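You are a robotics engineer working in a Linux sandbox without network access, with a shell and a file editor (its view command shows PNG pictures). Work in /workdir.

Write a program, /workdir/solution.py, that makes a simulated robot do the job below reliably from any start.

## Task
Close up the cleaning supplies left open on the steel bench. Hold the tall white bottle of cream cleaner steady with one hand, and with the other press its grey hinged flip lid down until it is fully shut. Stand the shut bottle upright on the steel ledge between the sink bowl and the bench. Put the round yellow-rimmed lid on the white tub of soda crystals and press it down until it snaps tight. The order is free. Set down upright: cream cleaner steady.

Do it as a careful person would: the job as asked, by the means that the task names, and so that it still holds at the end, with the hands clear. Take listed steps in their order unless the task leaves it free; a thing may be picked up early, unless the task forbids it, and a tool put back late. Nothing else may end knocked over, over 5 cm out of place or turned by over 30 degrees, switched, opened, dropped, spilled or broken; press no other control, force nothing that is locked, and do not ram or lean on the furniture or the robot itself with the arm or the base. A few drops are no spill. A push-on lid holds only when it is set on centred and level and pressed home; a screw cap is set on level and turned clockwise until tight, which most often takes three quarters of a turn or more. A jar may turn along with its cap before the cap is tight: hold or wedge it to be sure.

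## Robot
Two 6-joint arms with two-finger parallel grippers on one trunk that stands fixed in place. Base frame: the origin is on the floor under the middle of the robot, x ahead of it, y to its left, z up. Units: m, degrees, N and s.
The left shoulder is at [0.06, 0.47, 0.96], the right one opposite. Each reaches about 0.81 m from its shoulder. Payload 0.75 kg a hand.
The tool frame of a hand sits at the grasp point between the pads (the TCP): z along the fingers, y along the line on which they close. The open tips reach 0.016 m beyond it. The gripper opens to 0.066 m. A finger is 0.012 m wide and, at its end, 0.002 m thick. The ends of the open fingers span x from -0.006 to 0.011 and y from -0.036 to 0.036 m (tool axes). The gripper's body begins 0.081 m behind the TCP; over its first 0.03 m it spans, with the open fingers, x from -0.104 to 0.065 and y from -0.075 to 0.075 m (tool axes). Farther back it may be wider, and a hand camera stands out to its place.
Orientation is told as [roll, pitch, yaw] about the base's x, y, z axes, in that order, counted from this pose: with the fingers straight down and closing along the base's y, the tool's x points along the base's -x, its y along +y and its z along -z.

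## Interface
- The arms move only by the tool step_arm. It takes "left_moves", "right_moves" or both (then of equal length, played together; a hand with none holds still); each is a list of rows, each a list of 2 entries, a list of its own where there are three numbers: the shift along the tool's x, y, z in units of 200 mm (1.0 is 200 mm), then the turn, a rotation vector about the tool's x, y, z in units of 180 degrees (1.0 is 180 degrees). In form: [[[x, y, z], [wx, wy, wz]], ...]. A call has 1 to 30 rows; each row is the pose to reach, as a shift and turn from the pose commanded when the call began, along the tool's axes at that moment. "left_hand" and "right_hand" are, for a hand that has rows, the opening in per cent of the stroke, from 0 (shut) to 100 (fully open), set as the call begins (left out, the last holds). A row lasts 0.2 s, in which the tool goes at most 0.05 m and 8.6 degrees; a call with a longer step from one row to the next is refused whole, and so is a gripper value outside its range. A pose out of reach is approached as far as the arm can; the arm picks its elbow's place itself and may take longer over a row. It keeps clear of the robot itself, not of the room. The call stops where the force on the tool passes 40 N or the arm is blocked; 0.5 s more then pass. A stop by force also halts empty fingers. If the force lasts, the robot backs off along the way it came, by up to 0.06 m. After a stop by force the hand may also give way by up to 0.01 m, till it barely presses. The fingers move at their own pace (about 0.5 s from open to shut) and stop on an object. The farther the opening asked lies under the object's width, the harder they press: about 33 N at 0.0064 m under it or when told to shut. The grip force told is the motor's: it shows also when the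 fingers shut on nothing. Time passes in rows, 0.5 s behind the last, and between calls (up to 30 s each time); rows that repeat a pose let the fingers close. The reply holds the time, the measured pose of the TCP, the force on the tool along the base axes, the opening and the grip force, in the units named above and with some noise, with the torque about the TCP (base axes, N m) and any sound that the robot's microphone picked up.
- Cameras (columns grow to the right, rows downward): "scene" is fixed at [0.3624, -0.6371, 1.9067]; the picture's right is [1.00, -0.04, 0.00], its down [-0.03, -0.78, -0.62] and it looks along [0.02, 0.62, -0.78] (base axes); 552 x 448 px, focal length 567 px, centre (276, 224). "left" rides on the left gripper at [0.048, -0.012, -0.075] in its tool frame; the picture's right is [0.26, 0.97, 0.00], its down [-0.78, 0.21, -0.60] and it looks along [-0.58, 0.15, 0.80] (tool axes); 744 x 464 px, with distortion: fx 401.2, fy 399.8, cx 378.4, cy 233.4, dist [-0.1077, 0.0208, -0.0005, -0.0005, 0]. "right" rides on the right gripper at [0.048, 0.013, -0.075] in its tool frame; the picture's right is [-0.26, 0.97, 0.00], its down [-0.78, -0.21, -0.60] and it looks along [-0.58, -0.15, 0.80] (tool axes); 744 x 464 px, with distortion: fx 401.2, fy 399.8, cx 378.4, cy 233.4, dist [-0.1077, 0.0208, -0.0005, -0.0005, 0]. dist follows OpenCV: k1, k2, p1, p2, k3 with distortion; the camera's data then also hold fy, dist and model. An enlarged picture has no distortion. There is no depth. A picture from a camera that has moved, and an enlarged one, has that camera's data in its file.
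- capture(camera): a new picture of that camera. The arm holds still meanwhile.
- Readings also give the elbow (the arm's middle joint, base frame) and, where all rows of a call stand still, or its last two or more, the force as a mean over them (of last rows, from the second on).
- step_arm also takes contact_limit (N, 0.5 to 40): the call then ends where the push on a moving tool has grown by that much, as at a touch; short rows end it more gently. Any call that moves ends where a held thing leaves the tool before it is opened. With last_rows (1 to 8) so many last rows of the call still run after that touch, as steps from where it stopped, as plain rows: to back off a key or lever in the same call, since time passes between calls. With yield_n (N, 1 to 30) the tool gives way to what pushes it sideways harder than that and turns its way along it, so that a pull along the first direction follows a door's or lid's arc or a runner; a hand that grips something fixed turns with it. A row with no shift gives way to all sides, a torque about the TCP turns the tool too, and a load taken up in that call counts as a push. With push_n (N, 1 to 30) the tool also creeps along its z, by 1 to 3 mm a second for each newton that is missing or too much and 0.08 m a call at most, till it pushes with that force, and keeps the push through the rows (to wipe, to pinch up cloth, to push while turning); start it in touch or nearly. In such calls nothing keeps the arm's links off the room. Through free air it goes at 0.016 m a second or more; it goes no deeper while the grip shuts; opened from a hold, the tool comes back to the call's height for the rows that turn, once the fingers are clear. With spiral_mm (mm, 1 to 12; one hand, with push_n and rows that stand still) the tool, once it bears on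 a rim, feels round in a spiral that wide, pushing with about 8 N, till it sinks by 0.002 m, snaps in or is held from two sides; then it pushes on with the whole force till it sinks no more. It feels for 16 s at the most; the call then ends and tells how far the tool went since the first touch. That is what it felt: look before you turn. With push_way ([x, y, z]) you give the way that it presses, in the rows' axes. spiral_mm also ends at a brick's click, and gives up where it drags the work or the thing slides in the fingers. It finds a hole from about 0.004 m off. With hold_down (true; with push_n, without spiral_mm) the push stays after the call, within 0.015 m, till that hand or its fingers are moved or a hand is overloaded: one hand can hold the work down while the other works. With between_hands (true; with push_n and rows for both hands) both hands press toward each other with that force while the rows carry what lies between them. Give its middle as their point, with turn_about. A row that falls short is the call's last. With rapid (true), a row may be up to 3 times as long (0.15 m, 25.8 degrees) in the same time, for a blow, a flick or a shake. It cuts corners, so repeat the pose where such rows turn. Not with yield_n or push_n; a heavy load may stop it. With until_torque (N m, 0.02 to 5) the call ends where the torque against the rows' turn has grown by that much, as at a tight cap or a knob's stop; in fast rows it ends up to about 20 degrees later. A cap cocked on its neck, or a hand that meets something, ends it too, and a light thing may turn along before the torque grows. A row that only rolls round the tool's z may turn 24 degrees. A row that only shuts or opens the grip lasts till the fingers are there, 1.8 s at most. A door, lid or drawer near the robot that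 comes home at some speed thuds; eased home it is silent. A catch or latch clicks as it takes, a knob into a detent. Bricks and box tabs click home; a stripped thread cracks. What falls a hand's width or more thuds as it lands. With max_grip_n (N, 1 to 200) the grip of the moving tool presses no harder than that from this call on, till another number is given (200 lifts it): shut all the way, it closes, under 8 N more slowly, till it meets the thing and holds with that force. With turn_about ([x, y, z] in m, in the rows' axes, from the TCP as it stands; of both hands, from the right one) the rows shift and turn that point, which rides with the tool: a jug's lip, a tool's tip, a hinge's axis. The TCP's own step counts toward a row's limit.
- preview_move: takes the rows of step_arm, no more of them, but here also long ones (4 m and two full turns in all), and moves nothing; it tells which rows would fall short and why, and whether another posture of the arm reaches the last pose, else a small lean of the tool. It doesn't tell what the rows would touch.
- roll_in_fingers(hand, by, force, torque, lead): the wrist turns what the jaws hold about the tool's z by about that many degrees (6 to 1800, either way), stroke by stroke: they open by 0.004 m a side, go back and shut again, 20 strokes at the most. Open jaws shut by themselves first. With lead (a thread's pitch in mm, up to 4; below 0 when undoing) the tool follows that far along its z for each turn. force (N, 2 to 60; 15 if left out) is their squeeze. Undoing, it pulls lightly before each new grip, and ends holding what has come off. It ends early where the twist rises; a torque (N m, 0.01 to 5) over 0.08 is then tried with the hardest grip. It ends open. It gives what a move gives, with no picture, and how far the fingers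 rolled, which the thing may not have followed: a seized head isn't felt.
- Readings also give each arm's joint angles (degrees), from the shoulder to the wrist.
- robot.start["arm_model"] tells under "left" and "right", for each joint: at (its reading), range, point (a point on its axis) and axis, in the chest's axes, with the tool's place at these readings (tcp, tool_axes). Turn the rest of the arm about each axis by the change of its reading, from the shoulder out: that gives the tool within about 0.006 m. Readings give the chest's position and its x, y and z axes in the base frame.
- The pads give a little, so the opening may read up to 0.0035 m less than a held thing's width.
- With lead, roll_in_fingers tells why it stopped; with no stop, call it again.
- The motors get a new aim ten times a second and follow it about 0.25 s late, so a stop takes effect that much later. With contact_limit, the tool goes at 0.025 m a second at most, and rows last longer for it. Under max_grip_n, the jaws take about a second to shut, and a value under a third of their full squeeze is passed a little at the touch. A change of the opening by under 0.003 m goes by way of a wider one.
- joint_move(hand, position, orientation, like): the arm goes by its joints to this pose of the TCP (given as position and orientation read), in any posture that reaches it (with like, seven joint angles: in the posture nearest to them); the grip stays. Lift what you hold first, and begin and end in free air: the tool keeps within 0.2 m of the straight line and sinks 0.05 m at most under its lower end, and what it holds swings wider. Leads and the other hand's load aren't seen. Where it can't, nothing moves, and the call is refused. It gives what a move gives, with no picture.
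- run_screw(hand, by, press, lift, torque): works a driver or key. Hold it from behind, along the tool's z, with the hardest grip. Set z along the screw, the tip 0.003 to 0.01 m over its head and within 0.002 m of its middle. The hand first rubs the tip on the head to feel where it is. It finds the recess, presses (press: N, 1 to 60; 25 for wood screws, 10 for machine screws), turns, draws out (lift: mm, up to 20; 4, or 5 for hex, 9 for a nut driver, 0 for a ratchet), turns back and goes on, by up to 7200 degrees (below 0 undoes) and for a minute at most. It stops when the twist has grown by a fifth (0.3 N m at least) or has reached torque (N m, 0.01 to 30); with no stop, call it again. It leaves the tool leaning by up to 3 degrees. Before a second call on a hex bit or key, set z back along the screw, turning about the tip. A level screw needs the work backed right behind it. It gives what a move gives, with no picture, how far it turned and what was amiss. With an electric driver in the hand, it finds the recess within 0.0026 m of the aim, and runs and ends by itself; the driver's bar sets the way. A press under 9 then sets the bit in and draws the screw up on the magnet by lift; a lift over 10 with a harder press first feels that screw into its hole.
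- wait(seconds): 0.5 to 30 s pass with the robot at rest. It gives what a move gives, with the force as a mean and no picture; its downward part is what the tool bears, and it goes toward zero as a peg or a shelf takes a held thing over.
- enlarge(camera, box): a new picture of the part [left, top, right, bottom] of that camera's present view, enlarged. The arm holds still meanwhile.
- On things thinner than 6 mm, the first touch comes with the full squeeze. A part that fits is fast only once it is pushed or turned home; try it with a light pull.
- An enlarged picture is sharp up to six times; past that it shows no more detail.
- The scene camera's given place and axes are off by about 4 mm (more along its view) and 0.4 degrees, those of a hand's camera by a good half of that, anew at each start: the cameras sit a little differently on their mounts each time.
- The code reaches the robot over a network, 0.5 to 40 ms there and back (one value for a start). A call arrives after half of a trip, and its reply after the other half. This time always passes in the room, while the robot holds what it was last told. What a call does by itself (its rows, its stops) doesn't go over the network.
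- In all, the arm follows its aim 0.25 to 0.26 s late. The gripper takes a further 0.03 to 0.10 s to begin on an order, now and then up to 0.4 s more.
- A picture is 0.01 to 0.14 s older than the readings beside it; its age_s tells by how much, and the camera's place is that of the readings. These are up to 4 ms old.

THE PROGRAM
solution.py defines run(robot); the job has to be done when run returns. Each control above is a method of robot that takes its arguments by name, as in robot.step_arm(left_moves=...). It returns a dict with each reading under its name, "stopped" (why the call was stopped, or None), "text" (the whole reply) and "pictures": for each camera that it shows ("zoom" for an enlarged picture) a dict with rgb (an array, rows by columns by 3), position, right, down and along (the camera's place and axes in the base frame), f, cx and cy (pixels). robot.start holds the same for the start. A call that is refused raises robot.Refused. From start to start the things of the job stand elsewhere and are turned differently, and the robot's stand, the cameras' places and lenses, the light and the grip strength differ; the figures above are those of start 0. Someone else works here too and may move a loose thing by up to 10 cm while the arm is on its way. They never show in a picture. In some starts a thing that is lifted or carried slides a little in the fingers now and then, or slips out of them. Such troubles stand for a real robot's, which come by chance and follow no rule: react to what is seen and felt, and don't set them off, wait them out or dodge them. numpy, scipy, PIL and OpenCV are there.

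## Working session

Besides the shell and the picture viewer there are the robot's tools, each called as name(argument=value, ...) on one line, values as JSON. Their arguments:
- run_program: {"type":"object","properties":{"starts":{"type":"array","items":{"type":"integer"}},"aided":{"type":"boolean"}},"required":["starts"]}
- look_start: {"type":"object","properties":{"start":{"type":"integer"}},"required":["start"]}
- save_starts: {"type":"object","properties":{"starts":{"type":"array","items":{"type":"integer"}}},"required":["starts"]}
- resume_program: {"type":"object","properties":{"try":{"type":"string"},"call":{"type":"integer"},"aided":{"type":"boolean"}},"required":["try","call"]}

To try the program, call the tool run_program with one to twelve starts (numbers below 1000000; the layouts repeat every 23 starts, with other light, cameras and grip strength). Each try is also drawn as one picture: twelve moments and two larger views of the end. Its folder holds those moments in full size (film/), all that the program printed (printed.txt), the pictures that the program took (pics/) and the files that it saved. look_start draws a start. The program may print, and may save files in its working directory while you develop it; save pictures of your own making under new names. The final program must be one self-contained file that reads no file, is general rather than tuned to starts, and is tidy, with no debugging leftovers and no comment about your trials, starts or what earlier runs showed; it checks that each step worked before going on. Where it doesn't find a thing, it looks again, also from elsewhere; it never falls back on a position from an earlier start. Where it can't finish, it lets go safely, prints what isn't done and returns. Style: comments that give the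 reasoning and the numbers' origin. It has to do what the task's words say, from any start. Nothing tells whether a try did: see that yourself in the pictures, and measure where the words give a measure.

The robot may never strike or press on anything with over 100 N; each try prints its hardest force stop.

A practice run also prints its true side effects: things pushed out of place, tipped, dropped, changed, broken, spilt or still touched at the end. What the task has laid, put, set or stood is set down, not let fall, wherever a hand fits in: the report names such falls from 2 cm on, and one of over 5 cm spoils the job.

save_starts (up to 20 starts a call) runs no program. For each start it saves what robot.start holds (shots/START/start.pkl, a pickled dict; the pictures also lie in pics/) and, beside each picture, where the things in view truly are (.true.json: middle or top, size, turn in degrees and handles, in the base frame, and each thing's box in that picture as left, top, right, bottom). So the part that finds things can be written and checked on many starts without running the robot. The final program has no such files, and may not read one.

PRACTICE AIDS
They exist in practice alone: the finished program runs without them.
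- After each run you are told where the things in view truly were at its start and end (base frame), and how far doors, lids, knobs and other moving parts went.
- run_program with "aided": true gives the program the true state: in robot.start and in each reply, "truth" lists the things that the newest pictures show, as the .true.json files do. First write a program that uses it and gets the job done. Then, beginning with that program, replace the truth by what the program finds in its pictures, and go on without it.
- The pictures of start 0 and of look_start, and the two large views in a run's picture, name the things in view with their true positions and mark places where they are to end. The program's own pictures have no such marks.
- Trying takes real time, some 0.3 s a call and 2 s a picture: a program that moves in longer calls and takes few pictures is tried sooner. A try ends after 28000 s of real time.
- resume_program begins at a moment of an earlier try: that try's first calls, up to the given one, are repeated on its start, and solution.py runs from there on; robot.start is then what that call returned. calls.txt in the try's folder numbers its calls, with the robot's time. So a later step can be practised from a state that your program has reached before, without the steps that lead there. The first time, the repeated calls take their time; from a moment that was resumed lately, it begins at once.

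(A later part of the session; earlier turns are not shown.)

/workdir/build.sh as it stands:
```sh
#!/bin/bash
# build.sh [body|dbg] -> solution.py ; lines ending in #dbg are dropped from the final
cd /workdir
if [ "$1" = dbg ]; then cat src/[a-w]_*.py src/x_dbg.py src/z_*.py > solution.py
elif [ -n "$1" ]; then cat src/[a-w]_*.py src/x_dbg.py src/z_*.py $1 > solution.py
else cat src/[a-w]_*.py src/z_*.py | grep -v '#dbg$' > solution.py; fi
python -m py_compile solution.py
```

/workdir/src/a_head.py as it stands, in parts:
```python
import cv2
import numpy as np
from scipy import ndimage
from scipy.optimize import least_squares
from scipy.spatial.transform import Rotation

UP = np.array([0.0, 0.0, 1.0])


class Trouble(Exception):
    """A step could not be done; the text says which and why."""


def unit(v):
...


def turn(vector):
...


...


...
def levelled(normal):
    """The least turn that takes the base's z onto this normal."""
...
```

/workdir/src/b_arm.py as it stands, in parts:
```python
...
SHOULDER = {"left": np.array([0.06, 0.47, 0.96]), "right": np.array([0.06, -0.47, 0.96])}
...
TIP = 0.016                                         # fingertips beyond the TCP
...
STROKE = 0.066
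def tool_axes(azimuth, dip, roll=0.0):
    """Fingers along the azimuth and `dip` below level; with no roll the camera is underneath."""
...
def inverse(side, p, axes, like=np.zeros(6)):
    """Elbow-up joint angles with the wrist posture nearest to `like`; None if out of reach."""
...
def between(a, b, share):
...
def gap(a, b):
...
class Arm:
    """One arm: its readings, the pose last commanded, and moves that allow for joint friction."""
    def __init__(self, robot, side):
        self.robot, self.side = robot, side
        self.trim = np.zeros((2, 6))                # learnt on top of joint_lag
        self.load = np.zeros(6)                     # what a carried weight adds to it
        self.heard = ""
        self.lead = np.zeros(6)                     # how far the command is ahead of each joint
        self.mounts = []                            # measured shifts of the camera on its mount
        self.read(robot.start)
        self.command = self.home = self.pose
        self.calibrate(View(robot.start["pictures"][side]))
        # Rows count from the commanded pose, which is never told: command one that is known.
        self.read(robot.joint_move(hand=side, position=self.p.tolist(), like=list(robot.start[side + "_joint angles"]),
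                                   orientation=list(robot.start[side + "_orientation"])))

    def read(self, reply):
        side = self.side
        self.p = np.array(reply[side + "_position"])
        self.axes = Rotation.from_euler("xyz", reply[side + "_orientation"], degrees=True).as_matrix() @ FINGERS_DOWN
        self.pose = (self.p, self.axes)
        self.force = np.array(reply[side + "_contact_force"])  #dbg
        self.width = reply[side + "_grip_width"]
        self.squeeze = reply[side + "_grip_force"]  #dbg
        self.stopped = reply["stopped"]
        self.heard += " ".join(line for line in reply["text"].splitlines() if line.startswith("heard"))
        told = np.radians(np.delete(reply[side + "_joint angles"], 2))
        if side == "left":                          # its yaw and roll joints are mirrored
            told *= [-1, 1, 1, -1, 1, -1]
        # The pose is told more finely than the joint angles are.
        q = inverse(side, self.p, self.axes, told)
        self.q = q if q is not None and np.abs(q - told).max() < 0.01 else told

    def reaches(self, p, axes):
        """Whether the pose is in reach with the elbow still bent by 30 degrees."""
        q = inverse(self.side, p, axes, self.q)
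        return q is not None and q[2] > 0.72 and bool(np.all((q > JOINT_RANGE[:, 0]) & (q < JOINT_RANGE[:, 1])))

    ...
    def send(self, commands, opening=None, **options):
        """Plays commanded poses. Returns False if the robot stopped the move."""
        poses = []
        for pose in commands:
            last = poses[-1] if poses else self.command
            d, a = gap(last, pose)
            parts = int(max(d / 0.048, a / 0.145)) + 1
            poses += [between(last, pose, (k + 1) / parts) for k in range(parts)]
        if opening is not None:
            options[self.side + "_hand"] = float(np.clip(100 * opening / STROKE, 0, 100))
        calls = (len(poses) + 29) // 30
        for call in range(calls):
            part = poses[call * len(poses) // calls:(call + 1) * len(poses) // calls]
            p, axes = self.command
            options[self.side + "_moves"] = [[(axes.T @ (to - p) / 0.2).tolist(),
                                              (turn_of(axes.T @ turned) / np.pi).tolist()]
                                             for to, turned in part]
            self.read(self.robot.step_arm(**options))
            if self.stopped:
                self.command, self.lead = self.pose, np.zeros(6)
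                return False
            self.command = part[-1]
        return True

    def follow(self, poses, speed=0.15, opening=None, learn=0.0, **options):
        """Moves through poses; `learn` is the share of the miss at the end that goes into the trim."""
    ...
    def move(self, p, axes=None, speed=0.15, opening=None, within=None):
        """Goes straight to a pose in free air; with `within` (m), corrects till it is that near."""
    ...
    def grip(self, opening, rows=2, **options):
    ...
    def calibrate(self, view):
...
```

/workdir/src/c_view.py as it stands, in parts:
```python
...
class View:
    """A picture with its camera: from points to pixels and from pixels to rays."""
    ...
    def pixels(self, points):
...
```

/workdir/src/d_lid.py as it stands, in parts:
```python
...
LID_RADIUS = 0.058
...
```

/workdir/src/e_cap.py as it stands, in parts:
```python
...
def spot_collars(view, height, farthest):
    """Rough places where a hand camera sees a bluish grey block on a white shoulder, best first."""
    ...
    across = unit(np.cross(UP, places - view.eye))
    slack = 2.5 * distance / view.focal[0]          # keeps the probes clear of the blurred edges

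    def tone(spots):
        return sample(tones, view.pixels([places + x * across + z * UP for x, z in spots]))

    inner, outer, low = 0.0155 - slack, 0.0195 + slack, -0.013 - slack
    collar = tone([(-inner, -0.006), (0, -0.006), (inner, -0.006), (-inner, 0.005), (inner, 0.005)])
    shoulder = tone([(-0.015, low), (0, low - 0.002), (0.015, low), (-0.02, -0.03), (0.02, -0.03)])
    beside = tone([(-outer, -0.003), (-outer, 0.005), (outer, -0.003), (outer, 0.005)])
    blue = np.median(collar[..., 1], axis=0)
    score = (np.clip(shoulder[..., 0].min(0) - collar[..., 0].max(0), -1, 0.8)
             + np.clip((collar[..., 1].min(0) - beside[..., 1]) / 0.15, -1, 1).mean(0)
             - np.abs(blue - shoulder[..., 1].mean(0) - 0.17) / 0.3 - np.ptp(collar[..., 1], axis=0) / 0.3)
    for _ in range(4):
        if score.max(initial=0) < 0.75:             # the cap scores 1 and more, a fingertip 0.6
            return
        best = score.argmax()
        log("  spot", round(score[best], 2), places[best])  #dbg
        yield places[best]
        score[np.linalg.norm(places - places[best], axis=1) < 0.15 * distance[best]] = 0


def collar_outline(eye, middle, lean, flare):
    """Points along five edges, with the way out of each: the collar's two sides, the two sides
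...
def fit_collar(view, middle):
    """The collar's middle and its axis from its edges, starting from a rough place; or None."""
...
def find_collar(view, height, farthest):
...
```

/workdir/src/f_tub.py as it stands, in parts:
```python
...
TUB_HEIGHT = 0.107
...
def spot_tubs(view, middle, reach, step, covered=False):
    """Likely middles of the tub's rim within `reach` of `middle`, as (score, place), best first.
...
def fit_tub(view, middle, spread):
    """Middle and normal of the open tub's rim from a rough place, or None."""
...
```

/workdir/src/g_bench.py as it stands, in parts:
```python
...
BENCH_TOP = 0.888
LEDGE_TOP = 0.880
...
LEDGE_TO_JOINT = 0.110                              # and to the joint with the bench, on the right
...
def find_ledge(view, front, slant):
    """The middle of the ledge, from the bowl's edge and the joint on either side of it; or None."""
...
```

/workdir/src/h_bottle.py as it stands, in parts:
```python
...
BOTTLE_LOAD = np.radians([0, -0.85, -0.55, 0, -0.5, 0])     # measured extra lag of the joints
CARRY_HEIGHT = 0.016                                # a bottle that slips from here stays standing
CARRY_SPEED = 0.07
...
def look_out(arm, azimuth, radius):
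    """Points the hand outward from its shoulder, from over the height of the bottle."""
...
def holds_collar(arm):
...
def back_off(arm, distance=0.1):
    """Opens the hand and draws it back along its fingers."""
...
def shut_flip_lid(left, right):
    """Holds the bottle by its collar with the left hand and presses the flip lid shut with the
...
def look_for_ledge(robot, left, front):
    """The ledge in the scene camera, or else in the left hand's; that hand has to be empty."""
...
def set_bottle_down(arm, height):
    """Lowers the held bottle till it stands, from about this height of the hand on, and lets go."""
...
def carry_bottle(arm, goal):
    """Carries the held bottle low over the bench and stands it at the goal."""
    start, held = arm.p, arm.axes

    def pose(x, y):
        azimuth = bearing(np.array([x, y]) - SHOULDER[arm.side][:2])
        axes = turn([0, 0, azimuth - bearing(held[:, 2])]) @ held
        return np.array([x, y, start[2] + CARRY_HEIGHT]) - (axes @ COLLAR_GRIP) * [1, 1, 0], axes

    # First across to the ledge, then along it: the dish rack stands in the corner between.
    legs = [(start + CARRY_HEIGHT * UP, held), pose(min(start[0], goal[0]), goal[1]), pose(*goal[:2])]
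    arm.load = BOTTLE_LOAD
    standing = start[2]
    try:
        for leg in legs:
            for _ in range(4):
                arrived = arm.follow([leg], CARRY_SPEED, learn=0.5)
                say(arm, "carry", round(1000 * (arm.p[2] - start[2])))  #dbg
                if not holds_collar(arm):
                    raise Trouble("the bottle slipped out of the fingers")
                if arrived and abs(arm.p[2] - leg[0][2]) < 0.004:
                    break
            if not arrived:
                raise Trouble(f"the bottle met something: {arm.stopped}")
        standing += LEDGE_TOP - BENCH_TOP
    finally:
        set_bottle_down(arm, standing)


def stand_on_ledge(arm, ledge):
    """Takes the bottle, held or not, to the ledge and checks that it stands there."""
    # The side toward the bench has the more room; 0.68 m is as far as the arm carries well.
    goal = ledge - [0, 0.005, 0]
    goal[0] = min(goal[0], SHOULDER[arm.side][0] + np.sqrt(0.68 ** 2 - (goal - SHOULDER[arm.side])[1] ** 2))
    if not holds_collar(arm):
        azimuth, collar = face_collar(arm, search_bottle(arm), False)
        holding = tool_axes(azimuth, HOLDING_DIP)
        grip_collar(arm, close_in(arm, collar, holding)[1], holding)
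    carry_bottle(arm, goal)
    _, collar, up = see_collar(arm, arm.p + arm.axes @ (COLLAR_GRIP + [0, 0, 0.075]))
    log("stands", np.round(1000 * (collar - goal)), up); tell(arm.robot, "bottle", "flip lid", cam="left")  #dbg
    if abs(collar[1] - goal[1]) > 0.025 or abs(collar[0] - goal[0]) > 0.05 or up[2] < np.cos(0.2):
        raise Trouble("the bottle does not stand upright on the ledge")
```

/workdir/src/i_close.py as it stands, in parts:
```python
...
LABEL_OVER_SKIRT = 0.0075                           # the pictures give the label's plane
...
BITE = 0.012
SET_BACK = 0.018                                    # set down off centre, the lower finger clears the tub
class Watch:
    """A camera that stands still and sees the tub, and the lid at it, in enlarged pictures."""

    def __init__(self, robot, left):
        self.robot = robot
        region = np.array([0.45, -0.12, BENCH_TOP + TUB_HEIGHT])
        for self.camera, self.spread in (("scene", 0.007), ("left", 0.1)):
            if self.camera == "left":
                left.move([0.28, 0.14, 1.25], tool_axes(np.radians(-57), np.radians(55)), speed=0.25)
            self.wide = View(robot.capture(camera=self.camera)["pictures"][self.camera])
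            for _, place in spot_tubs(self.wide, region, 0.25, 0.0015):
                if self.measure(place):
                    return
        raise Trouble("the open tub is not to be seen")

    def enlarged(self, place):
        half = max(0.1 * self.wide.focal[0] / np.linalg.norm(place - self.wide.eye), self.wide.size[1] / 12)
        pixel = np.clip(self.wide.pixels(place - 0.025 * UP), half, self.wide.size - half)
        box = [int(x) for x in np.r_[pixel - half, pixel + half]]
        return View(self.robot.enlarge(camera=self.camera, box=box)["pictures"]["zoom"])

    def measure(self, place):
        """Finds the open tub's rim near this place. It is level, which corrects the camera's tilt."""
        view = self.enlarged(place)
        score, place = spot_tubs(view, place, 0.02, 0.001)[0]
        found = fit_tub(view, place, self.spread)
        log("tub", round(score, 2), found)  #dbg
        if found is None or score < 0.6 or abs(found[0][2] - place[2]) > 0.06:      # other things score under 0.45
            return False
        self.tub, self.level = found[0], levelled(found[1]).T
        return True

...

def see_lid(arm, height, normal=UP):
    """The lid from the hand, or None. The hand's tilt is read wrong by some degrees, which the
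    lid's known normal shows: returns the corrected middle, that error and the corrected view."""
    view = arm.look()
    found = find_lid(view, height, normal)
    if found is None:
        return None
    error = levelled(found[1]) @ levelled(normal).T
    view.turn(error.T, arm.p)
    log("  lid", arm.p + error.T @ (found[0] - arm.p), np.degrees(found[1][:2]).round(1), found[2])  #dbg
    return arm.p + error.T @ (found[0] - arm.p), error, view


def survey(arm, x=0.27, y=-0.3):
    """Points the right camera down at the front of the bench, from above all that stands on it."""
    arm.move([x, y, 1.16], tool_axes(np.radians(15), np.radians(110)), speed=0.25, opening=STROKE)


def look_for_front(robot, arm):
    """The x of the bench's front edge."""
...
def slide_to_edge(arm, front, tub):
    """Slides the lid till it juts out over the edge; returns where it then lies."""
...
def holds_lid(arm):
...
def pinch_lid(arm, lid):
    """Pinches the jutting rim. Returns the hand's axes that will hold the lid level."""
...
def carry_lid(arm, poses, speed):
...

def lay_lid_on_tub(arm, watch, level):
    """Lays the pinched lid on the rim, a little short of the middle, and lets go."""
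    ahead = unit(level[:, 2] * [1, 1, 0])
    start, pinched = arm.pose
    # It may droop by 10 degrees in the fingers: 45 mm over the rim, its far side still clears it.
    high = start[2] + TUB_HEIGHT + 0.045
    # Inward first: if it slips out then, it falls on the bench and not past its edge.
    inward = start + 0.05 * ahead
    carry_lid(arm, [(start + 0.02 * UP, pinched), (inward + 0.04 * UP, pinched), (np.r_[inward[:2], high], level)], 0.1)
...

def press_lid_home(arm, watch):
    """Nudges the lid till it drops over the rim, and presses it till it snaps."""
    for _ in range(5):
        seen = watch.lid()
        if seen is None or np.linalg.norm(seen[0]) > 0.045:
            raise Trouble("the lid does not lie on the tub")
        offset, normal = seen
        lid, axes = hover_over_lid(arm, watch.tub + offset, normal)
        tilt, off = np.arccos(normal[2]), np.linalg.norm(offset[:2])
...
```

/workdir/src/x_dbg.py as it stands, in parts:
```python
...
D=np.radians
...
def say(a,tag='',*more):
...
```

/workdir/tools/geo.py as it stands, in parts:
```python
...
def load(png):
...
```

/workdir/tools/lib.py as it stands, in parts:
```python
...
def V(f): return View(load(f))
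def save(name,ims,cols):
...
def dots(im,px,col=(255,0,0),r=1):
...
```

```bash
cd /workdir && head -14 runs/027_start5/printed.txt; head -12 runs/027_start0/printed.txt; ls runs/027_start5/pics/*png | head -14 | tr '\n' ' '; ls runs/027_start0/pics/*png | head -18| tr '\n' ' '
```

```text
edges [0.33] [0.4928]
ledge [0.685  0.3012 0.88  ]
  spot 1.48 [0.4093 0.0697 1.1604]
search -52 [0.4049 0.0745 1.1623]
  spot 1.6 [0.4108 0.0482 1.1482]
  collar left [0.397  0.0664 1.1537] in tool [-29.4 -11.8 167.5]
  spot 1.57 [0.4981 0.2026 1.1968]
  collar right [0.4651 0.1562 1.1964] in tool [-124.8  -10.1  240.5]
  spot 1.49 [0.4568 0.1476 1.1959]
  collar right [0.4338 0.114  1.1986] in tool [-48.7   6.   96.9]
  spot 1.58 [0.4651 0.1575 1.1935]
  collar right [0.4455 0.1296 1.1967] in tool [-76.7  -0.1 162.7]
  collar right [0.4957 0.1927 1.1843] in tool [-24.3  -7.8 139.3]
flip lid: the bottle has been moved
edges [0.324] [0.4763]
ledge [0.679  0.2408 0.88  ]
  spot 1.22 [ 0.5337 -0.1103  1.1442]
search -52 [ 0.4787 -0.0422  1.1609]
  spot 1.48 [ 0.5896 -0.2015  1.1828]
  collar left [ 0.5485 -0.1465  1.186 ] in tool [-121.2   -9.   258.2]
  spot 1.37 [ 0.5373 -0.1265  1.1856]
  collar left [ 0.5145 -0.1013  1.1889] in tool [-38.3   0.5  98.4]
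  spot 1.38 [ 0.4865 -0.0693  1.151 ]
  collar left [ 0.4701 -0.0506  1.1599] in tool [ -2.5  -4.3 101.6]
flip lid: the bottle does not stay in one place
  spot 1.41 [ 0.5008 -0.0677  1.1551]
runs/027_start5/pics/000_left.png runs/027_start5/pics/000_right.png runs/027_start5/pics/000_scene.png runs/027_start5/pics/004_right.png runs/027_start5/pics/007_scene.png runs/027_start5/pics/009_left.png runs/027_start5/pics/011_left.png runs/027_start5/pics/014_right.png runs/027_start5/pics/016_right.png runs/027_start5/pics/018_right.png runs/027_start5/pics/021_right.png runs/027_start5/pics/030_left.png runs/027_start5/pics/033_left.png runs/027_start5/pics/035_right.png runs/027_start0/pics/000_left.png runs/027_start0/pics/000_right.png runs/027_start0/pics/000_scene.png runs/027_start0/pics/004_right.png runs/027_start0/pics/007_scene.png runs/027_start0/pics/009_left.png runs/027_start0/pics/011_left.png runs/027_start0/pics/014_left.png runs/027_start0/pics/016_left.png runs/027_start0/pics/026_left.png runs/027_start0/pics/028_left.png runs/027_start0/pics/031_right.png runs/027_start0/pics/033_right.png runs/027_start0/pics/043_left.png runs/027_start0/pics/046_left.png runs/027_start0/pics/048_right.png runs/027_start0/pics/051_right.png runs/027_start0/pics/061_left.png 
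```

```bash
cd /workdir && cat > /tmp/t.py <<'E'
exec(open('tools/lib.py').read())
def log(*x): pass
ims=[]
for f in ['runs/027_start5/pics/014_right.png','runs/027_start0/pics/011_left.png','runs/027_start0/pics/031_right.png','runs/027_start0/pics/033_right.png']:
    v=V(f); im=v.rgb.astype(np.uint8).copy()
    r=find_collar(v,1.163,0.45)
    if r: dots(im,v.pixels(collar_outline(v.eye,r[0],0,0.8)[0]))
    ims.append(im)
save('view/a.png',ims,2)
E
python /tmp/t.py
```

```text
(no output)
```

View /workdir/view/a.png

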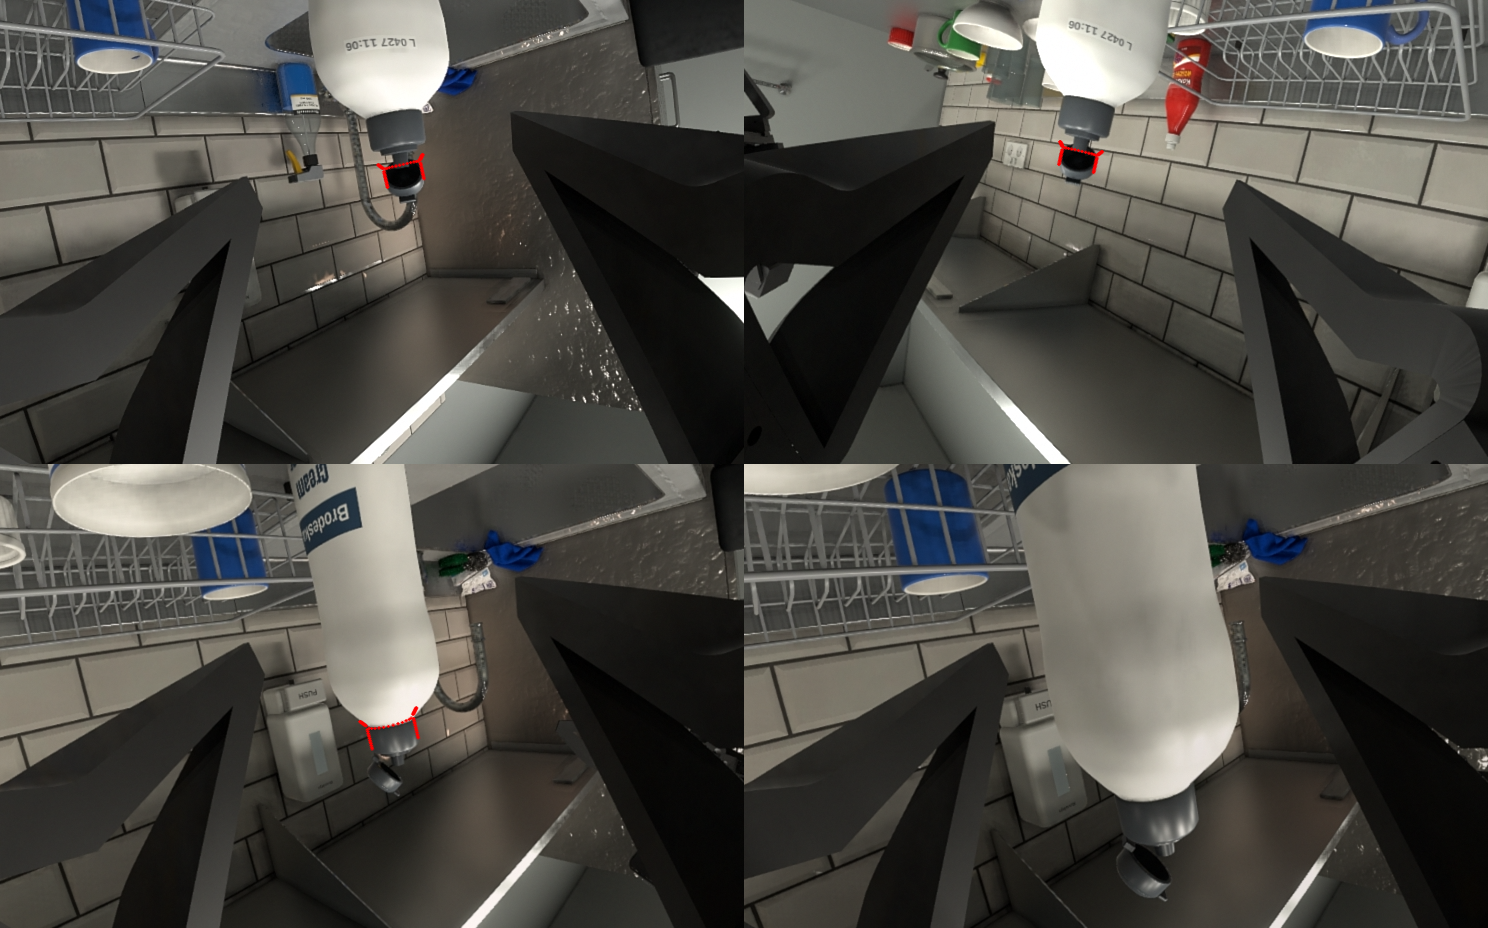

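```bash
cd /workdir && cat > /tmp/body.py <<'E'
def run(robot):
    a=Arm(robot,'right')
    step=robot.step_arm
    class R:
        def __getattr__(s,k): return getattr(robot,k)
        def step_arm(s,**k):
            r=step(**k); print('>>',[l for l in r['text'].splitlines() if not l.startswith(('left_','right_','chest'))],r['stopped']); return r
    a.robot=R()
    survey(a,y=-0.33); say(a,'survey')
    back_off(a); say(a,'back'); print(np.degrees(gap(a.command,a.pose)[1]))
    a.move([0.38,-0.18,1.2],tool_axes(D(52),D(28)),speed=0.2); say(a,'face'); print(np.degrees(gap(a.command,a.pose)[1]))
E
./build.sh /tmp/body.py
```

```text
(no output)
```

run_program(starts=[0], aided=true)

```text
start 0: the program ran to its end; ended at 10 s after 6 calls; force stops 0; side effects: none; picture: runs/028_start0/film.png
truly, at the start (base frame, m): cream cleaner bottle middle [0.472, -0.05, 1.036], turned -175.0 degrees; cream cleaner flip lid middle [0.48, -0.059, 1.193], turned to 50.0 degrees (shut 0.0, open 165.0); sink ledge top [0.69, 0.245, 0.88], turned -90.0 degrees; soda crystals tub middle [0.53, -0.15, 0.942], turned -90.0 degrees; lid middle [0.47, -0.28, 0.893], turned -90.0 degrees; teaspoon middle [0.63, -0.585, 0.895], turned -88.0 degrees
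truly, at the end (base frame, m): cream cleaner bottle middle [0.472, -0.05, 1.036], turned -175.0 degrees; cream cleaner flip lid middle [0.48, -0.059, 1.193], turned to 50.0 degrees (shut 0.0, open 165.0); sink ledge top [0.69, 0.245, 0.88], turned -90.0 degrees; soda crystals tub middle [0.53, -0.15, 0.942], turned -90.0 degrees; lid middle [0.47, -0.28, 0.893], turned -90.0 degrees; spoon middle [0.63, -0.13, 0.897], turned -86.0 degrees; ramekin middle [0.745, -0.25, 0.935], turned -90.0 degrees
truly, parts that move: cream cleaner flip lid turns from 0 (shut) to 165 (open) degrees: 50 at the start, 50 to 50 on the way, 50 at the end
>> ['t: 2.8', "right joints allow a turn about the tool's z of: [150.0, -190.0]"] None
survey right [ 0.2701 -0.3291  1.1611] c-p [0. 1. 2.] F [-11.  -5. -11.] w 0.0661 q [ 30.  -6.  79.   6. 125.  17.]  
>> ['t: 3.8', "right joints allow a turn about the tool's z of: [150.0, -190.0]"] None
>> ['t: 4.9', "right joints allow a turn about the tool's z of: [150.0, -190.0]"] None
>> ['t: 5.9', 'right hand out of reach, approached as far as the arm can: row 2 (row 2: joint 5 at its end (1 is at the shoulder); short by 0.013 m and 1.0 degrees)', "right joints allow a turn about the tool's z of: [150.0, -190.0]"] None
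back right [ 0.271  -0.329   1.1645] c-p [30.  8. 94.] F [-12.  -5. -11.] w 0.0661 q [ 30.  -6.  78.   6. 125.  17.]  
0.1734326848174998
>> ['t: 9.8', "right joints allow a turn about the tool's z of: [210.0, -130.0]"] None
face right [ 0.3544 -0.1882  1.106 ] c-p [32.  8. 89.] F [-1. -0.  7.] w 0.0661 q [ 38. -22. 124.  36.  21. -40.]  
0.30826673703262675
```

```bash
cd /workdir && python - <<'E'
s=open('src/b_arm.py').read()
s=s.replace('''        self.command = self.home = self.pose
        self.calibrate(View(robot.start["pictures"][side]))
        # Rows count from the commanded pose, which is never told: command one that is known.
        self.read(robot.joint_move(hand=side, position=self.p.tolist(), like=list(robot.start[side + "_joint angles"]),
                                   orientation=list(robot.start[side + "_orientation"])))
''','''        self.home = self.pose
        self.calibrate(View(robot.start["pictures"][side]))
        self.anchor(robot.start)
''')
s=s.replace('''    def reaches(self''','''    def anchor(self, reply):
        """Rows count from the commanded pose, which is never told. So, at first and whenever the
        robot has cut a move short, command the pose of this reply."""
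        self.command, self.lead = self.pose, np.zeros(6)
        position, orientation, like = (list(reply[f"{self.side}_{name}"])
                                       for name in ("position", "orientation", "joint angles"))
        with contextlib.suppress(self.robot.Refused):
            self.read(self.robot.joint_move(hand=self.side, position=position, orientation=orientation, like=like))

    def reaches(self''')
s=s.replace('''            self.read(self.robot.step_arm(**options))
            if self.stopped:
                self.command, self.lead = self.pose, np.zeros(6)
                return False
''','''            reply = self.robot.step_arm(**options)
            self.read(reply)
            odd = [l for l in reply["text"].splitlines() if not l.startswith(("left_", "right_", "chest", "t:", "heard")) and "joints allow" not in l]  #dbg
            if odd: log("!!", odd)  #dbg
            self.stopped = reply["stopped"] or ("out of reach" if "short by" in reply["text"] else None)
            if self.stopped:
                self.anchor(reply)
                return False
''')
s=s.replace('''        self.stopped = reply["stopped"]
        self.heard +=''','''        self.heard +=''')
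s=s.replace('''        self.heard = ""
        self.lead = np.zeros(6)                     # how far the command is ahead of each joint
''','''        self.heard, self.stopped = "", None
''')
s=s.replace('''        self.command, self.lead = self.pose, np.zeros(6)
        position, o''','''        self.command = self.pose
        self.lead = np.zeros(6)                     # how far the command is ahead of each joint
        position, o''')
open('src/b_arm.py','w').write(s)
s=open('src/a_head.py').read()
s=s.replace("import cv2\n","import contextlib\n\nimport cv2\n",1)
open('src/a_head.py','w').write(s)

s=open('src/e_cap.py').read()
s=s.replace('''(-0.02, -0.03), (0.02, -0.03)])''','''(-0.02, -0.03), (0, -0.03), (0.02, -0.03)])''')
s=s.replace('''             - np.abs(blue - shoulder[..., 1].mean(0) - 0.17) / 0.3 - np.ptp(collar[..., 1], axis=0) / 0.3)
''','''             - np.abs(blue - shoulder[..., 1].mean(0) - 0.17) / 0.3 - np.ptp(collar[..., 1], axis=0) / 0.3)
    # The flip lid's black inside over the grey nozzle looks alike, but for being darker.
    white = np.percentile(tones[::4, ::4, 0], 99.5)
    score -= np.maximum(white - 0.5 - np.median(shoulder[..., 0], axis=0), 0) / 0.4
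    score -= np.maximum(white - 1.8 - collar[..., 0].min(0), 0) / 0.4
''')
open('src/e_cap.py','w').write(s)
E
cat > /tmp/t.py <<'E'
exec(open('tools/lib.py').read())
import pickle
def log(*x): 
    global out
    e=np.degrees(np.arccos(unit(x[2]-v.eye)@unit(r0-v.eye))) if r0 is not None else 99
    out.append('%s%.2f'%('T' if np.radians(e)*np.linalg.norm(C-v.eye)<0.012 else 'F',x[1]))
EX=[]
for run,C in (('026_start0',[.472,-.05,1.163]),('027_start0',[.472,-.05,1.163]),('026_start4',[.4,.021,1.163]),('027_start4',[.4,.021,1.163]),('027_start5',[.396,.068,1.163])):
    for f in sorted(glob.glob(f'runs/{run}/pics/0[0-3]*_[lr]*.png'))[3:9]: EX.append(dict(pic=load(f),C=np.array(C),f=f))
for f in sorted(glob.glob('runs/014_*/caps.pkl')): EX+=[dict(x,f=f) for x in pickle.load(open(f,'rb'))][::2]
for x in EX:
    v=View(x['pic']); C=x['C']; out=[]; r0=None
    rs=[fit_collar(v,p) for p in spot_collars(v,1.163,0.6)]; ok=[r[0] for r in rs if r and np.linalg.norm(r[0]-C)<0.03]; r0=ok[0] if ok else None
    out=[]; list(spot_collars(v,1.163,0.6))
    print(x['f'][5:],'d',round(np.linalg.norm(x['C']-v.eye),2),out,[r and round(1000*np.linalg.norm(r[0]-C)) for r in rs])
E
python /tmp/t.py
```

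```text
026_start0/pics/009_left.png d 0.48 ['T1.20'] [11]
026_start0/pics/011_left.png d 0.48 ['T1.24'] [9]
026_start0/pics/014_left.png d 0.25 ['T1.44', 'T1.28', 'T0.96', 'T0.87'] [9, 9, None, None]
026_start0/pics/016_right.png d 0.25 ['T1.33', 'T1.08', 'T0.86', 'T0.81'] [5, 5, None, None]
026_start0/pics/019_right.png d 0.14 ['T0.99', 'T0.80'] [11, None]
026_start0/pics/022_left.png d 0.14 ['T1.51', 'T1.16', 'T1.00', 'T0.93'] [11, 11, None, None]
027_start0/pics/009_left.png d 0.48 ['T1.24', 'T0.94'] [11, 10]
027_start0/pics/011_left.png d 0.25 ['T1.42', 'T1.06', 'T1.02', 'T0.98'] [9, 9, None, 9]
027_start0/pics/014_left.png d 0.13 ['T1.16', 'T0.83', 'T0.82', 'T0.76'] [12, None, None, None]
027_start0/pics/016_left.png d 0.18 ['T1.40', 'T0.91', 'T0.86', 'T0.78'] [9, 9, None, None]
027_start0/pics/026_left.png d 0.48 ['T1.39', 'T0.95'] [11, 9]
027_start0/pics/028_left.png d 0.25 ['T1.46', 'T1.24', 'T0.95', 'T0.89'] [9, 9, None, None]
026_start4/pics/009_left.png d 0.38 ['T1.56', 'T1.47', 'T1.18', 'T1.03'] [7, 7, 8, None]
026_start4/pics/011_left.png d 0.25 ['T1.59', 'T1.36', 'T1.16', 'T1.11'] [9, 9, 9, None]
026_start4/pics/014_right.png d 0.25 ['T1.40', 'T1.24', 'T1.23', 'T1.10'] [13, 13, None, None]
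026_start4/pics/016_right.png d 0.14 ['T1.36', 'T1.32', 'T1.24', 'T1.17'] [12, None, 12, None]
026_start4/pics/020_left.png d 0.15 ['T1.68', 'T1.53', 'T1.17', 'T1.15'] [7, 7, None, None]
026_start4/pics/022_left.png d 0.11 ['T1.71', 'T1.24', 'T1.23', 'F1.19'] [7, None, None, None]
027_start4/pics/009_left.png d 0.38 ['T1.57', 'T1.28', 'T1.06', 'T0.99'] [6, 6, 6, None]
027_start4/pics/011_left.png d 0.25 ['T1.61', 'T1.57', 'T1.13', 'T1.08'] [7, 7, None, None]
027_start4/pics/014_right.png d 0.25 ['T1.51', 'T1.19', 'T1.11', 'T1.09'] [13, None, 13, None]
027_start4/pics/016_right.png d 0.14 ['T1.41', 'T1.27', 'T1.21', 'T1.14'] [10, None, None, None]
027_start4/pics/018_right.png d 0.14 ['T1.46', 'T1.22', 'T1.15', 'T1.08'] [10, 10, None, None]
027_start4/pics/022_left.png d 0.15 ['T1.68', 'T1.23', 'F1.15', 'F1.14'] [7, None, None, None]
027_start5/pics/009_left.png d 0.34 ['T1.46', 'T1.40', 'T1.01', 'T0.97'] [9, 9, None, None]
027_start5/pics/011_left.png d 0.25 ['T1.53', 'T1.48', 'T1.08', 'T1.06'] [11, 12, None, None]
027_start5/pics/014_right.png d 0.25 ['T1.39', 'T1.30', 'T0.94', 'T0.93'] [10, 10, None, None]
027_start5/pics/016_right.png d 0.14 [] []
027_start5/pics/018_right.png d 0.19 ['T1.21', 'T0.76'] [8, 9]
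027_start5/pics/021_right.png d 0.09 [] []
014_start1/caps.pkl d 0.22 ['T1.59', 'T1.52', 'T1.06', 'T0.94'] [6, 6, None, None]
014_start1/caps.pkl d 0.23 ['T1.71', 'T1.30', 'T1.28', 'T1.27'] [4, 4, None, None]
014_start12/caps.pkl d 0.23 ['T1.24', 'T1.06', 'T0.80'] [17, None, None]
014_start12/caps.pkl d 0.24 ['T1.04', 'T0.80'] [8, 8]
014_start14/caps.pkl d 0.22 ['T1.27', 'T1.14'] [6, 6]
014_start14/caps.pkl d 0.23 ['T1.57', 'T1.31', 'T1.16', 'T1.16'] [16, 16, None, None]
014_start17/caps.pkl d 0.23 ['T1.55', 'T1.10', 'T1.05', 'T1.04'] [15, 15, None, None]
014_start17/caps.pkl d 0.25 ['T1.55', 'T1.46', 'T1.27', 'T1.24'] [8, 8, None, None]
014_start18/caps.pkl d 0.26 [] []
014_start18/caps.pkl d 0.23 ['T1.59', 'T1.35', 'T1.21', 'T1.14'] [10, 10, None, None]
014_start3/caps.pkl d 0.25 ['T1.68', 'T1.54', 'T1.16', 'T1.12'] [15, 15, None, None]
014_start3/caps.pkl d 0.21 ['T1.57', 'T1.24', 'T1.14', 'T1.07'] [15, 16, None, None]
014_start4/caps.pkl d 0.24 ['T1.60', 'T1.25', 'T1.10', 'T1.08'] [7, 7, 7, None]
014_start4/caps.pkl d 0.22 ['T1.53', 'T1.21', 'T1.15', 'T1.04'] [14, None, None, None]
014_start5/caps.pkl d 0.22 ['T1.61', 'T1.32', 'T1.10', 'T1.06'] [13, 13, None, None]
014_start5/caps.pkl d 0.21 ['T1.43', 'T1.14', 'T0.98', 'T0.94'] [12, 12, None, None]
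014_start7/caps.pkl d 0.24 ['T1.68', 'T1.38', 'T1.18', 'T1.15'] [5, 6, None, None]
014_start7/caps.pkl d 0.22 ['T1.55', 'T1.16', 'T1.16', 'T1.16'] [4, None, None, None]
014_start9/caps.pkl d 0.26 ['T1.72', 'T1.45', 'T1.21', 'T1.20'] [10, 10, None, None]
014_start9/caps.pkl d 0.25 ['T1.69', 'T1.47', 'T1.25', 'T1.24'] [12, 12, None, None]
```

```bash
cd /workdir && python - <<'E'
exec(open('tools/lib.py').read())
D=np.radians
for z,dip in ((1.16,110),(1.14,108),(1.13,107),(1.16,105)):
    print(z,dip)
    for x,y in ((0.27,-0.33),(0.27,-0.42),(0.27, -0.3), (0.27, -0.22), (0.35, -0.32), (0.25, -0.14)):
        q=inverse('right',np.array([x,y,z]),tool_axes(D(15),D(dip))); print('  ',x,y,None if q is None else np.degrees(q).round())
E
```

```text
1.16 110
   0.27 -0.33 [ 30.  -6.  80.   6. 125.  17.]
   0.27 -0.42 [ 14. -12.  86.  -1. 126.  -1.]
   0.27 -0.3 [ 34.  -3.  76.   8. 125.  23.]
   0.27 -0.22 [ 44.   8.  63.  12. 126.  35.]
   0.35 -0.32 [ 25.  10.  60.   5. 130.  13.]
   0.25 -0.14 [ 54.  20.  45.  16. 130.  47.]
1.14 108
   0.27 -0.33 [ 30.  -8.  85.   5. 120.  17.]
   0.27 -0.42 [ 14. -14.  92.  -0. 120.  -1.]
   0.27 -0.3 [ 35.  -5.  82.   7. 120.  22.]
   0.27 -0.22 [ 45.   6.  69.  10. 120.  34.]
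   0.35 -0.32 [ 25.   7.  67.   4. 123.  12.]
   0.25 -0.14 [ 54.  17.  54.  13. 123.  45.]
1.13 107
   0.27 -0.33 [ 30.  -9.  88.   5. 117.  17.]
   0.27 -0.42 [ 14. -15.  94.  -0. 118.  -1.]
   0.27 -0.3 [ 35.  -6.  85.   6. 117.  22.]
   0.27 -0.22 [ 45.   5.  73.   9. 117.  33.]
   0.35 -0.32 [ 25.   6.  70.   4. 120.  12.]
   0.25 -0.14 [ 54.  15.  58.  12. 120.  44.]
1.16 105
   0.27 -0.33 [ 31.  -8.  82.   5. 121.  17.]
   0.27 -0.42 [ 14. -15.  88.  -0. 122.  -1.]
   0.27 -0.3 [ 35.  -5.  78.   6. 121.  23.]
   0.27 -0.22 [ 45.   5.  65.   9. 122.  34.]
   0.35 -0.32 [ 26.   7.  63.   3. 125.  12.]
   0.25 -0.14 [ 55.  17.  48.  12. 125.  46.]
```

```bash
cd /workdir && python - <<'E'
import json,glob
t=json.load(open(glob.glob('shots/4/pics/*scene*.true.json')[0]))
t=t if isinstance(t,list) else t.get('things',t)
for x in t: print(x)
E
cat > /tmp/t.py <<'E'
exec(open('tools/lib.py').read())
def log(*x): pass
E=[]
for s in range(40):
    T=truth_of(s); L=T['lid']['centre'] if isinstance(T,dict) else [t for t in T if t['name']=='lid'][0]['centre']
    v=V(f'shots/{s}/pics/000_scene.png'); r=find_ledge(v,L[0]-.135,0.012)
    E.append(None if r is None else round(1000*(r[1]-L[1]-.525)))
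print(E)
E
python /tmp/t.py
```

```text
{'name': 'cream cleaner bottle', 'centre': [0.4, 0.021, 1.036], 'size': [0.083, 0.057, 0.296], 'yaw': -22.0, 'tilt': 0, 'foot_top_z': [0.888, 1.184], 'box': [275, 189, 320, 294]}
{'name': 'cream cleaner flip lid', 'centre': [0.397, 0.033, 1.193], 'handles': [[0.399, 0.025, 1.205]], 'moves': 'turns', 'axis': [-0.96, -0.28, 0.0], 'pivot': [0.396, 0.035, 1.175], 'now': 50.0, 'shut_open': [0.0, 165.0], 'box': [291, 181, 307, 199]}
{'name': 'sink ledge', 'top': [0.59, 0.245, 0.88], 'size': [0.14, 0.54], 'yaw': -90.0}
{'name': 'soda crystals tub', 'centre': [0.359, -0.134, 0.942], 'size': [0.11, 0.11, 0.107], 'yaw': -109.0, 'tilt': 0, 'foot_top_z': [0.888, 0.995], 'box': [309, 177, 362, 245]}
{'name': 'lid', 'centre': [0.37, -0.28, 0.893], 'size': [0.118, 0.118, 0.01], 'yaw': -90.0, 'tilt': 0, 'foot_top_z': [0.888, 0.897], 'box': [317, 159, 366, 191]}
{'name': 'teaspoon', 'centre': [0.53, -0.585, 0.895], 'size': [0.14, 0.029, 0.014], 'yaw': -88.0, 'tilt': 0, 'foot_top_z': [0.888, 0.902], 'handles': [[0.529, -0.566, 0.895]], 'box': [302, 67, 318, 102]}
{'name': 'dish brush', 'centre': [0.578, -0.48, 0.908], 'size': [0.25, 0.05, 0.039], 'yaw': 86.0, 'tilt': 0, 'foot_top_z': [0.888, 0.927], 'handles': [[0.574, -0.545, 0.901]], 'box': [259, 75, 300, 137]}
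[-4, 9, -5, -6, -15, 6, -1, 2, 2, 19, 9, 10, -17, -4, 27, 2, 1, -4, -7, -5, -12, 2, 11, 16, -5, 0, 4, 10, 8, 1, 12, 9, 10, 1, -5, -4, -8, -1, -4, 3]
```

```bash
cd /workdir && python - <<'E'
s=open('src/i_close.py').read()
s=s.replace("arm.move([x, y, 1.16], tool_axes(np.radians(15), np.radians(110))","arm.move([x, y, 1.13], tool_axes(np.radians(15), np.radians(107))")
i=s.index('    def __init__(self, robot, left):'); j=s.index('    def enlarged')
s=s[:i]+'''    def __init__(self, robot, left):
        self.robot, self.left = robot, left
        self.camera = self.wide = self.tub = self.level = None

    def find_tub(self):
        """Looks for the open tub with the scene camera, or else with the left hand's."""
        region = np.array([0.45, -0.12, BENCH_TOP + TUB_HEIGHT])
        for camera, spread in (("scene", 0.007), ("left", 0.1)):
            if camera == "left":
                self.left.move([0.28, 0.14, 1.25], tool_axes(np.radians(-57), np.radians(55)), speed=0.25)
            self.camera, self.wide = camera, View(self.robot.capture(camera=camera)["pictures"][camera])
            if any(self.measure(place, spread) for _, place in spot_tubs(self.wide, region, 0.25, 0.0015)):
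                return
        raise Trouble("the open tub is not to be seen")

'''+s[j:]
s=s.replace("def measure(self, place):","def measure(self, place, spread):").replace("fit_tub(view, place, self.spread)","fit_tub(view, place, spread)")

i=s.index('def lay_lid_on_tub'); j=s.index('def press_lid_home')
s=s[:i]+'''def lower_lid(arm, watch, level):
    """Steers the pinched lid down onto the rim by what the watching camera sees."""
    ahead = unit(level[:, 2] * [1, 1, 0])
    for clearance in (0.028, 0.014, 0.014, 0.014, None):
        seen = watch.lid()
        if seen is None:
            raise Trouble("the held lid is not to be seen over the tub")
        offset, normal = seen
        height = (offset - LID_RADIUS * levelled(normal) @ ahead)[2] - LABEL_OVER_SKIRT     # at the fingers
        miss = (offset + SET_BACK * ahead) * [1, 1, 0]
        log("  gap", round(1000 * height, 1), "miss", np.round(1000 * miss, 1))  #dbg
        if clearance is None or height < 0.02 and np.linalg.norm(miss) < 0.003:
            break
        carry_lid(arm, [(arm.p - miss + (clearance - height) * UP, level)], 0.04)
    if np.linalg.norm(miss) > 0.007:
        raise Trouble("the lid could not be brought over the tub")
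    carry_lid(arm, [(arm.p - miss - height * UP, level)], 0.02)
    say(arm, "laid")  #dbg


def lay_lid_on_tub(arm, watch, level):
    """Lays the pinched lid on the rim, a little short of the middle; failing that, back where it was."""
    ahead = unit(level[:, 2] * [1, 1, 0])
    start, pinched = arm.pose
    # It may droop by 10 degrees in the fingers: 45 mm over the rim, its far side still clears it.
    high = start[2] + TUB_HEIGHT + 0.045
    # Inward first: if it slips out then, it falls on the bench and not past its edge.
    inward = start + 0.05 * ahead
    way_up = [(start + 0.02 * UP, pinched), (inward + 0.04 * UP, pinched), (np.r_[inward[:2], high], level)]
    over = watch.tub - (SET_BACK + LID_RADIUS - BITE + TIP) * ahead
    try:
        carry_lid(arm, way_up, 0.1)
        say(arm, "lifted")  #dbg
        carry_lid(arm, [(np.r_[over[:2], high], level)], 0.12)
        lower_lid(arm, watch, level)
    except Trouble:
        if holds_lid(arm):
            arm.follow([(np.r_[arm.p[:2], high], level), *way_up[::-1], (start + 0.006 * ahead, pinched)], 0.08)
        raise
    finally:
        arm.grip(0.05, rows=4)
        arm.move(arm.p - 0.045 * ahead, speed=0.05)
        arm.move(np.r_[arm.p[:2], high + 0.04], level)


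'''+s[j:]
open('src/i_close.py','w').write(s)

s=open('src/h_bottle.py').read()
i=s.index('    # First across to the ledge'); j=s.index('def stand_on_ledge')
s=s[:i]+'''    def surface(y):
        return LEDGE_TOP if y > goal[1] - LEDGE_TO_JOINT + 0.03 else BENCH_TOP

    # First across to the ledge, then along it: the dish rack stands in the corner between.
    legs = [(start + CARRY_HEIGHT * UP, held), pose(min(start[0], goal[0]), goal[1]), pose(*goal[:2])]
    arm.load = BOTTLE_LOAD
    try:
        for leg in legs:
            for _ in range(4):
                # After a stop the arm has sagged: lift again before going on.
                lift = [(np.r_[arm.p[:2], leg[0][2]], arm.axes)] if arm.stopped else []
                arrived = arm.follow(lift + [leg], CARRY_SPEED, learn=0.5)
                say(arm, "carry", round(1000 * (arm.p[2] - start[2])))  #dbg
                if not holds_collar(arm):
                    raise Trouble("the bottle slipped out of the fingers")
                if arrived and abs(arm.p[2] - leg[0][2]) < 0.005:
                    break
            if not arrived:
                raise Trouble(f"the bottle met something: {arm.stopped}")
    finally:
        set_bottle_down(arm, start[2] + surface(arm.p[1]) - surface(start[1]))


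'''+s[j:]
open('src/h_bottle.py','w').write(s)
E
cat > src/z_main.py <<'E'
# ---------------------------------------------------------------- the job

def persist(robot, what, tries, step, recover=None):
    """Tries a step; after a failure it makes the hands safe and begins anew. True if it worked."""
    for _ in range(tries):
        try:
            step()
            return True
        except (Trouble, robot.Refused) as trouble:
            print(f"{what}: {trouble}")
        if recover is not None:
            persist(robot, what, 1, recover)
    return False


class Job:
    def __init__(self, robot):
        self.robot = robot
        self.left, self.right = Arm(robot, "left"), Arm(robot, "right")
        self.watch = Watch(robot, self.left)
        self.front = self.ledge = None

    def look_around(self):
        self.front = look_for_front(self.robot, self.right)
        look_out(self.left, -52, 0.28)              # out of the scene camera's way
        self.ledge = look_for_ledge(self.robot, self.left, self.front)

    def withdraw_right(self):
        right = self.right
        right.move(np.r_[right.p[:2], max(right.p[2] + 0.02, 1.1)])
        right.move(right.p + 0.05 * unit((SHOULDER["right"] - right.p) * [1, 1, 0]))
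        survey(right, y=-0.38)

    def leave_bottle(self):
        self.withdraw_right()
        back_off(self.left, 0.075)

    def close_tub(self):
        right, watch = self.right, self.watch
        survey(right, y=-0.38)
        if not watch.lid_lies_on_tub():
            watch.find_tub()
            lid = slide_to_edge(right, self.front, watch.tub)
            lay_lid_on_tub(right, watch, pinch_lid(right, lid))
        press_lid_home(right, watch)


def run(robot):
    job = Job(robot)
    left, right = job.left, job.right
    persist(robot, "looking around", 2, job.look_around)
    done = {"the flip lid is not shut": persist(robot, "flip lid", 4, lambda: shut_flip_lid(left, right), job.leave_bottle)}
    done["the bottle does not stand on the ledge"] = job.ledge is not None and persist(
        robot, "ledge", 4, lambda: stand_on_ledge(left, job.ledge), lambda: back_off(left, 0.03))
    persist(robot, "left arm", 2, lambda: left.move(*left.home, speed=0.25, opening=STROKE))
    done["the tub is not closed"] = job.front is not None and persist(robot, "tub", 4, job.close_tub, job.withdraw_right)
    persist(robot, "right arm", 2, lambda: right.move(*right.home, speed=0.25, opening=STROKE))
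    missing = [text for text, ok in done.items() if not ok]
    print("Not done: " + "; ".join(missing) if missing else "All done.")
E
python - <<'E'
s=open('/workdir/src/i_close.py').read()
s=s.replace('''

def see_lid(''','''
    def lid_lies_on_tub(self):
        with contextlib.suppress(Trouble):
            seen = self.tub is not None and self.lid()
            return bool(seen) and np.linalg.norm(seen[0]) < 0.045
        return False


def see_lid(''',1)
open('/workdir/src/i_close.py','w').write(s)
E
./build.sh dbg; cat > tools/sum.py <<'E'
import sys,glob,re
for d in sorted(glob.glob(f'/workdir/runs/{sys.argv[1]}_*'),key=lambda d:int(d.split('start')[1])):
    L=open(d+'/printed.txt').read().splitlines()
    keep=[l[:230] for l in L if re.match(r'(flip lid|ledge|tub|looking around|left arm|right arm):|!!|Not done|All done|Traceback|\w*Error',l) or 'thud' in l and 0]
    n=lambda k:sum(l.startswith(k) for l in L)
    print(d.split('/')[-1],'search',n('search'),'collar',n('  collar'),'shoves',n('shoved'),'drags',n('dragged'),'press',n('press '),'thud' if any('thud' in l for l in L) else '',*keep,sep=' ' if len(keep)<2 else '\n   ' and ' | ')
E
```

```text
(no output)
```

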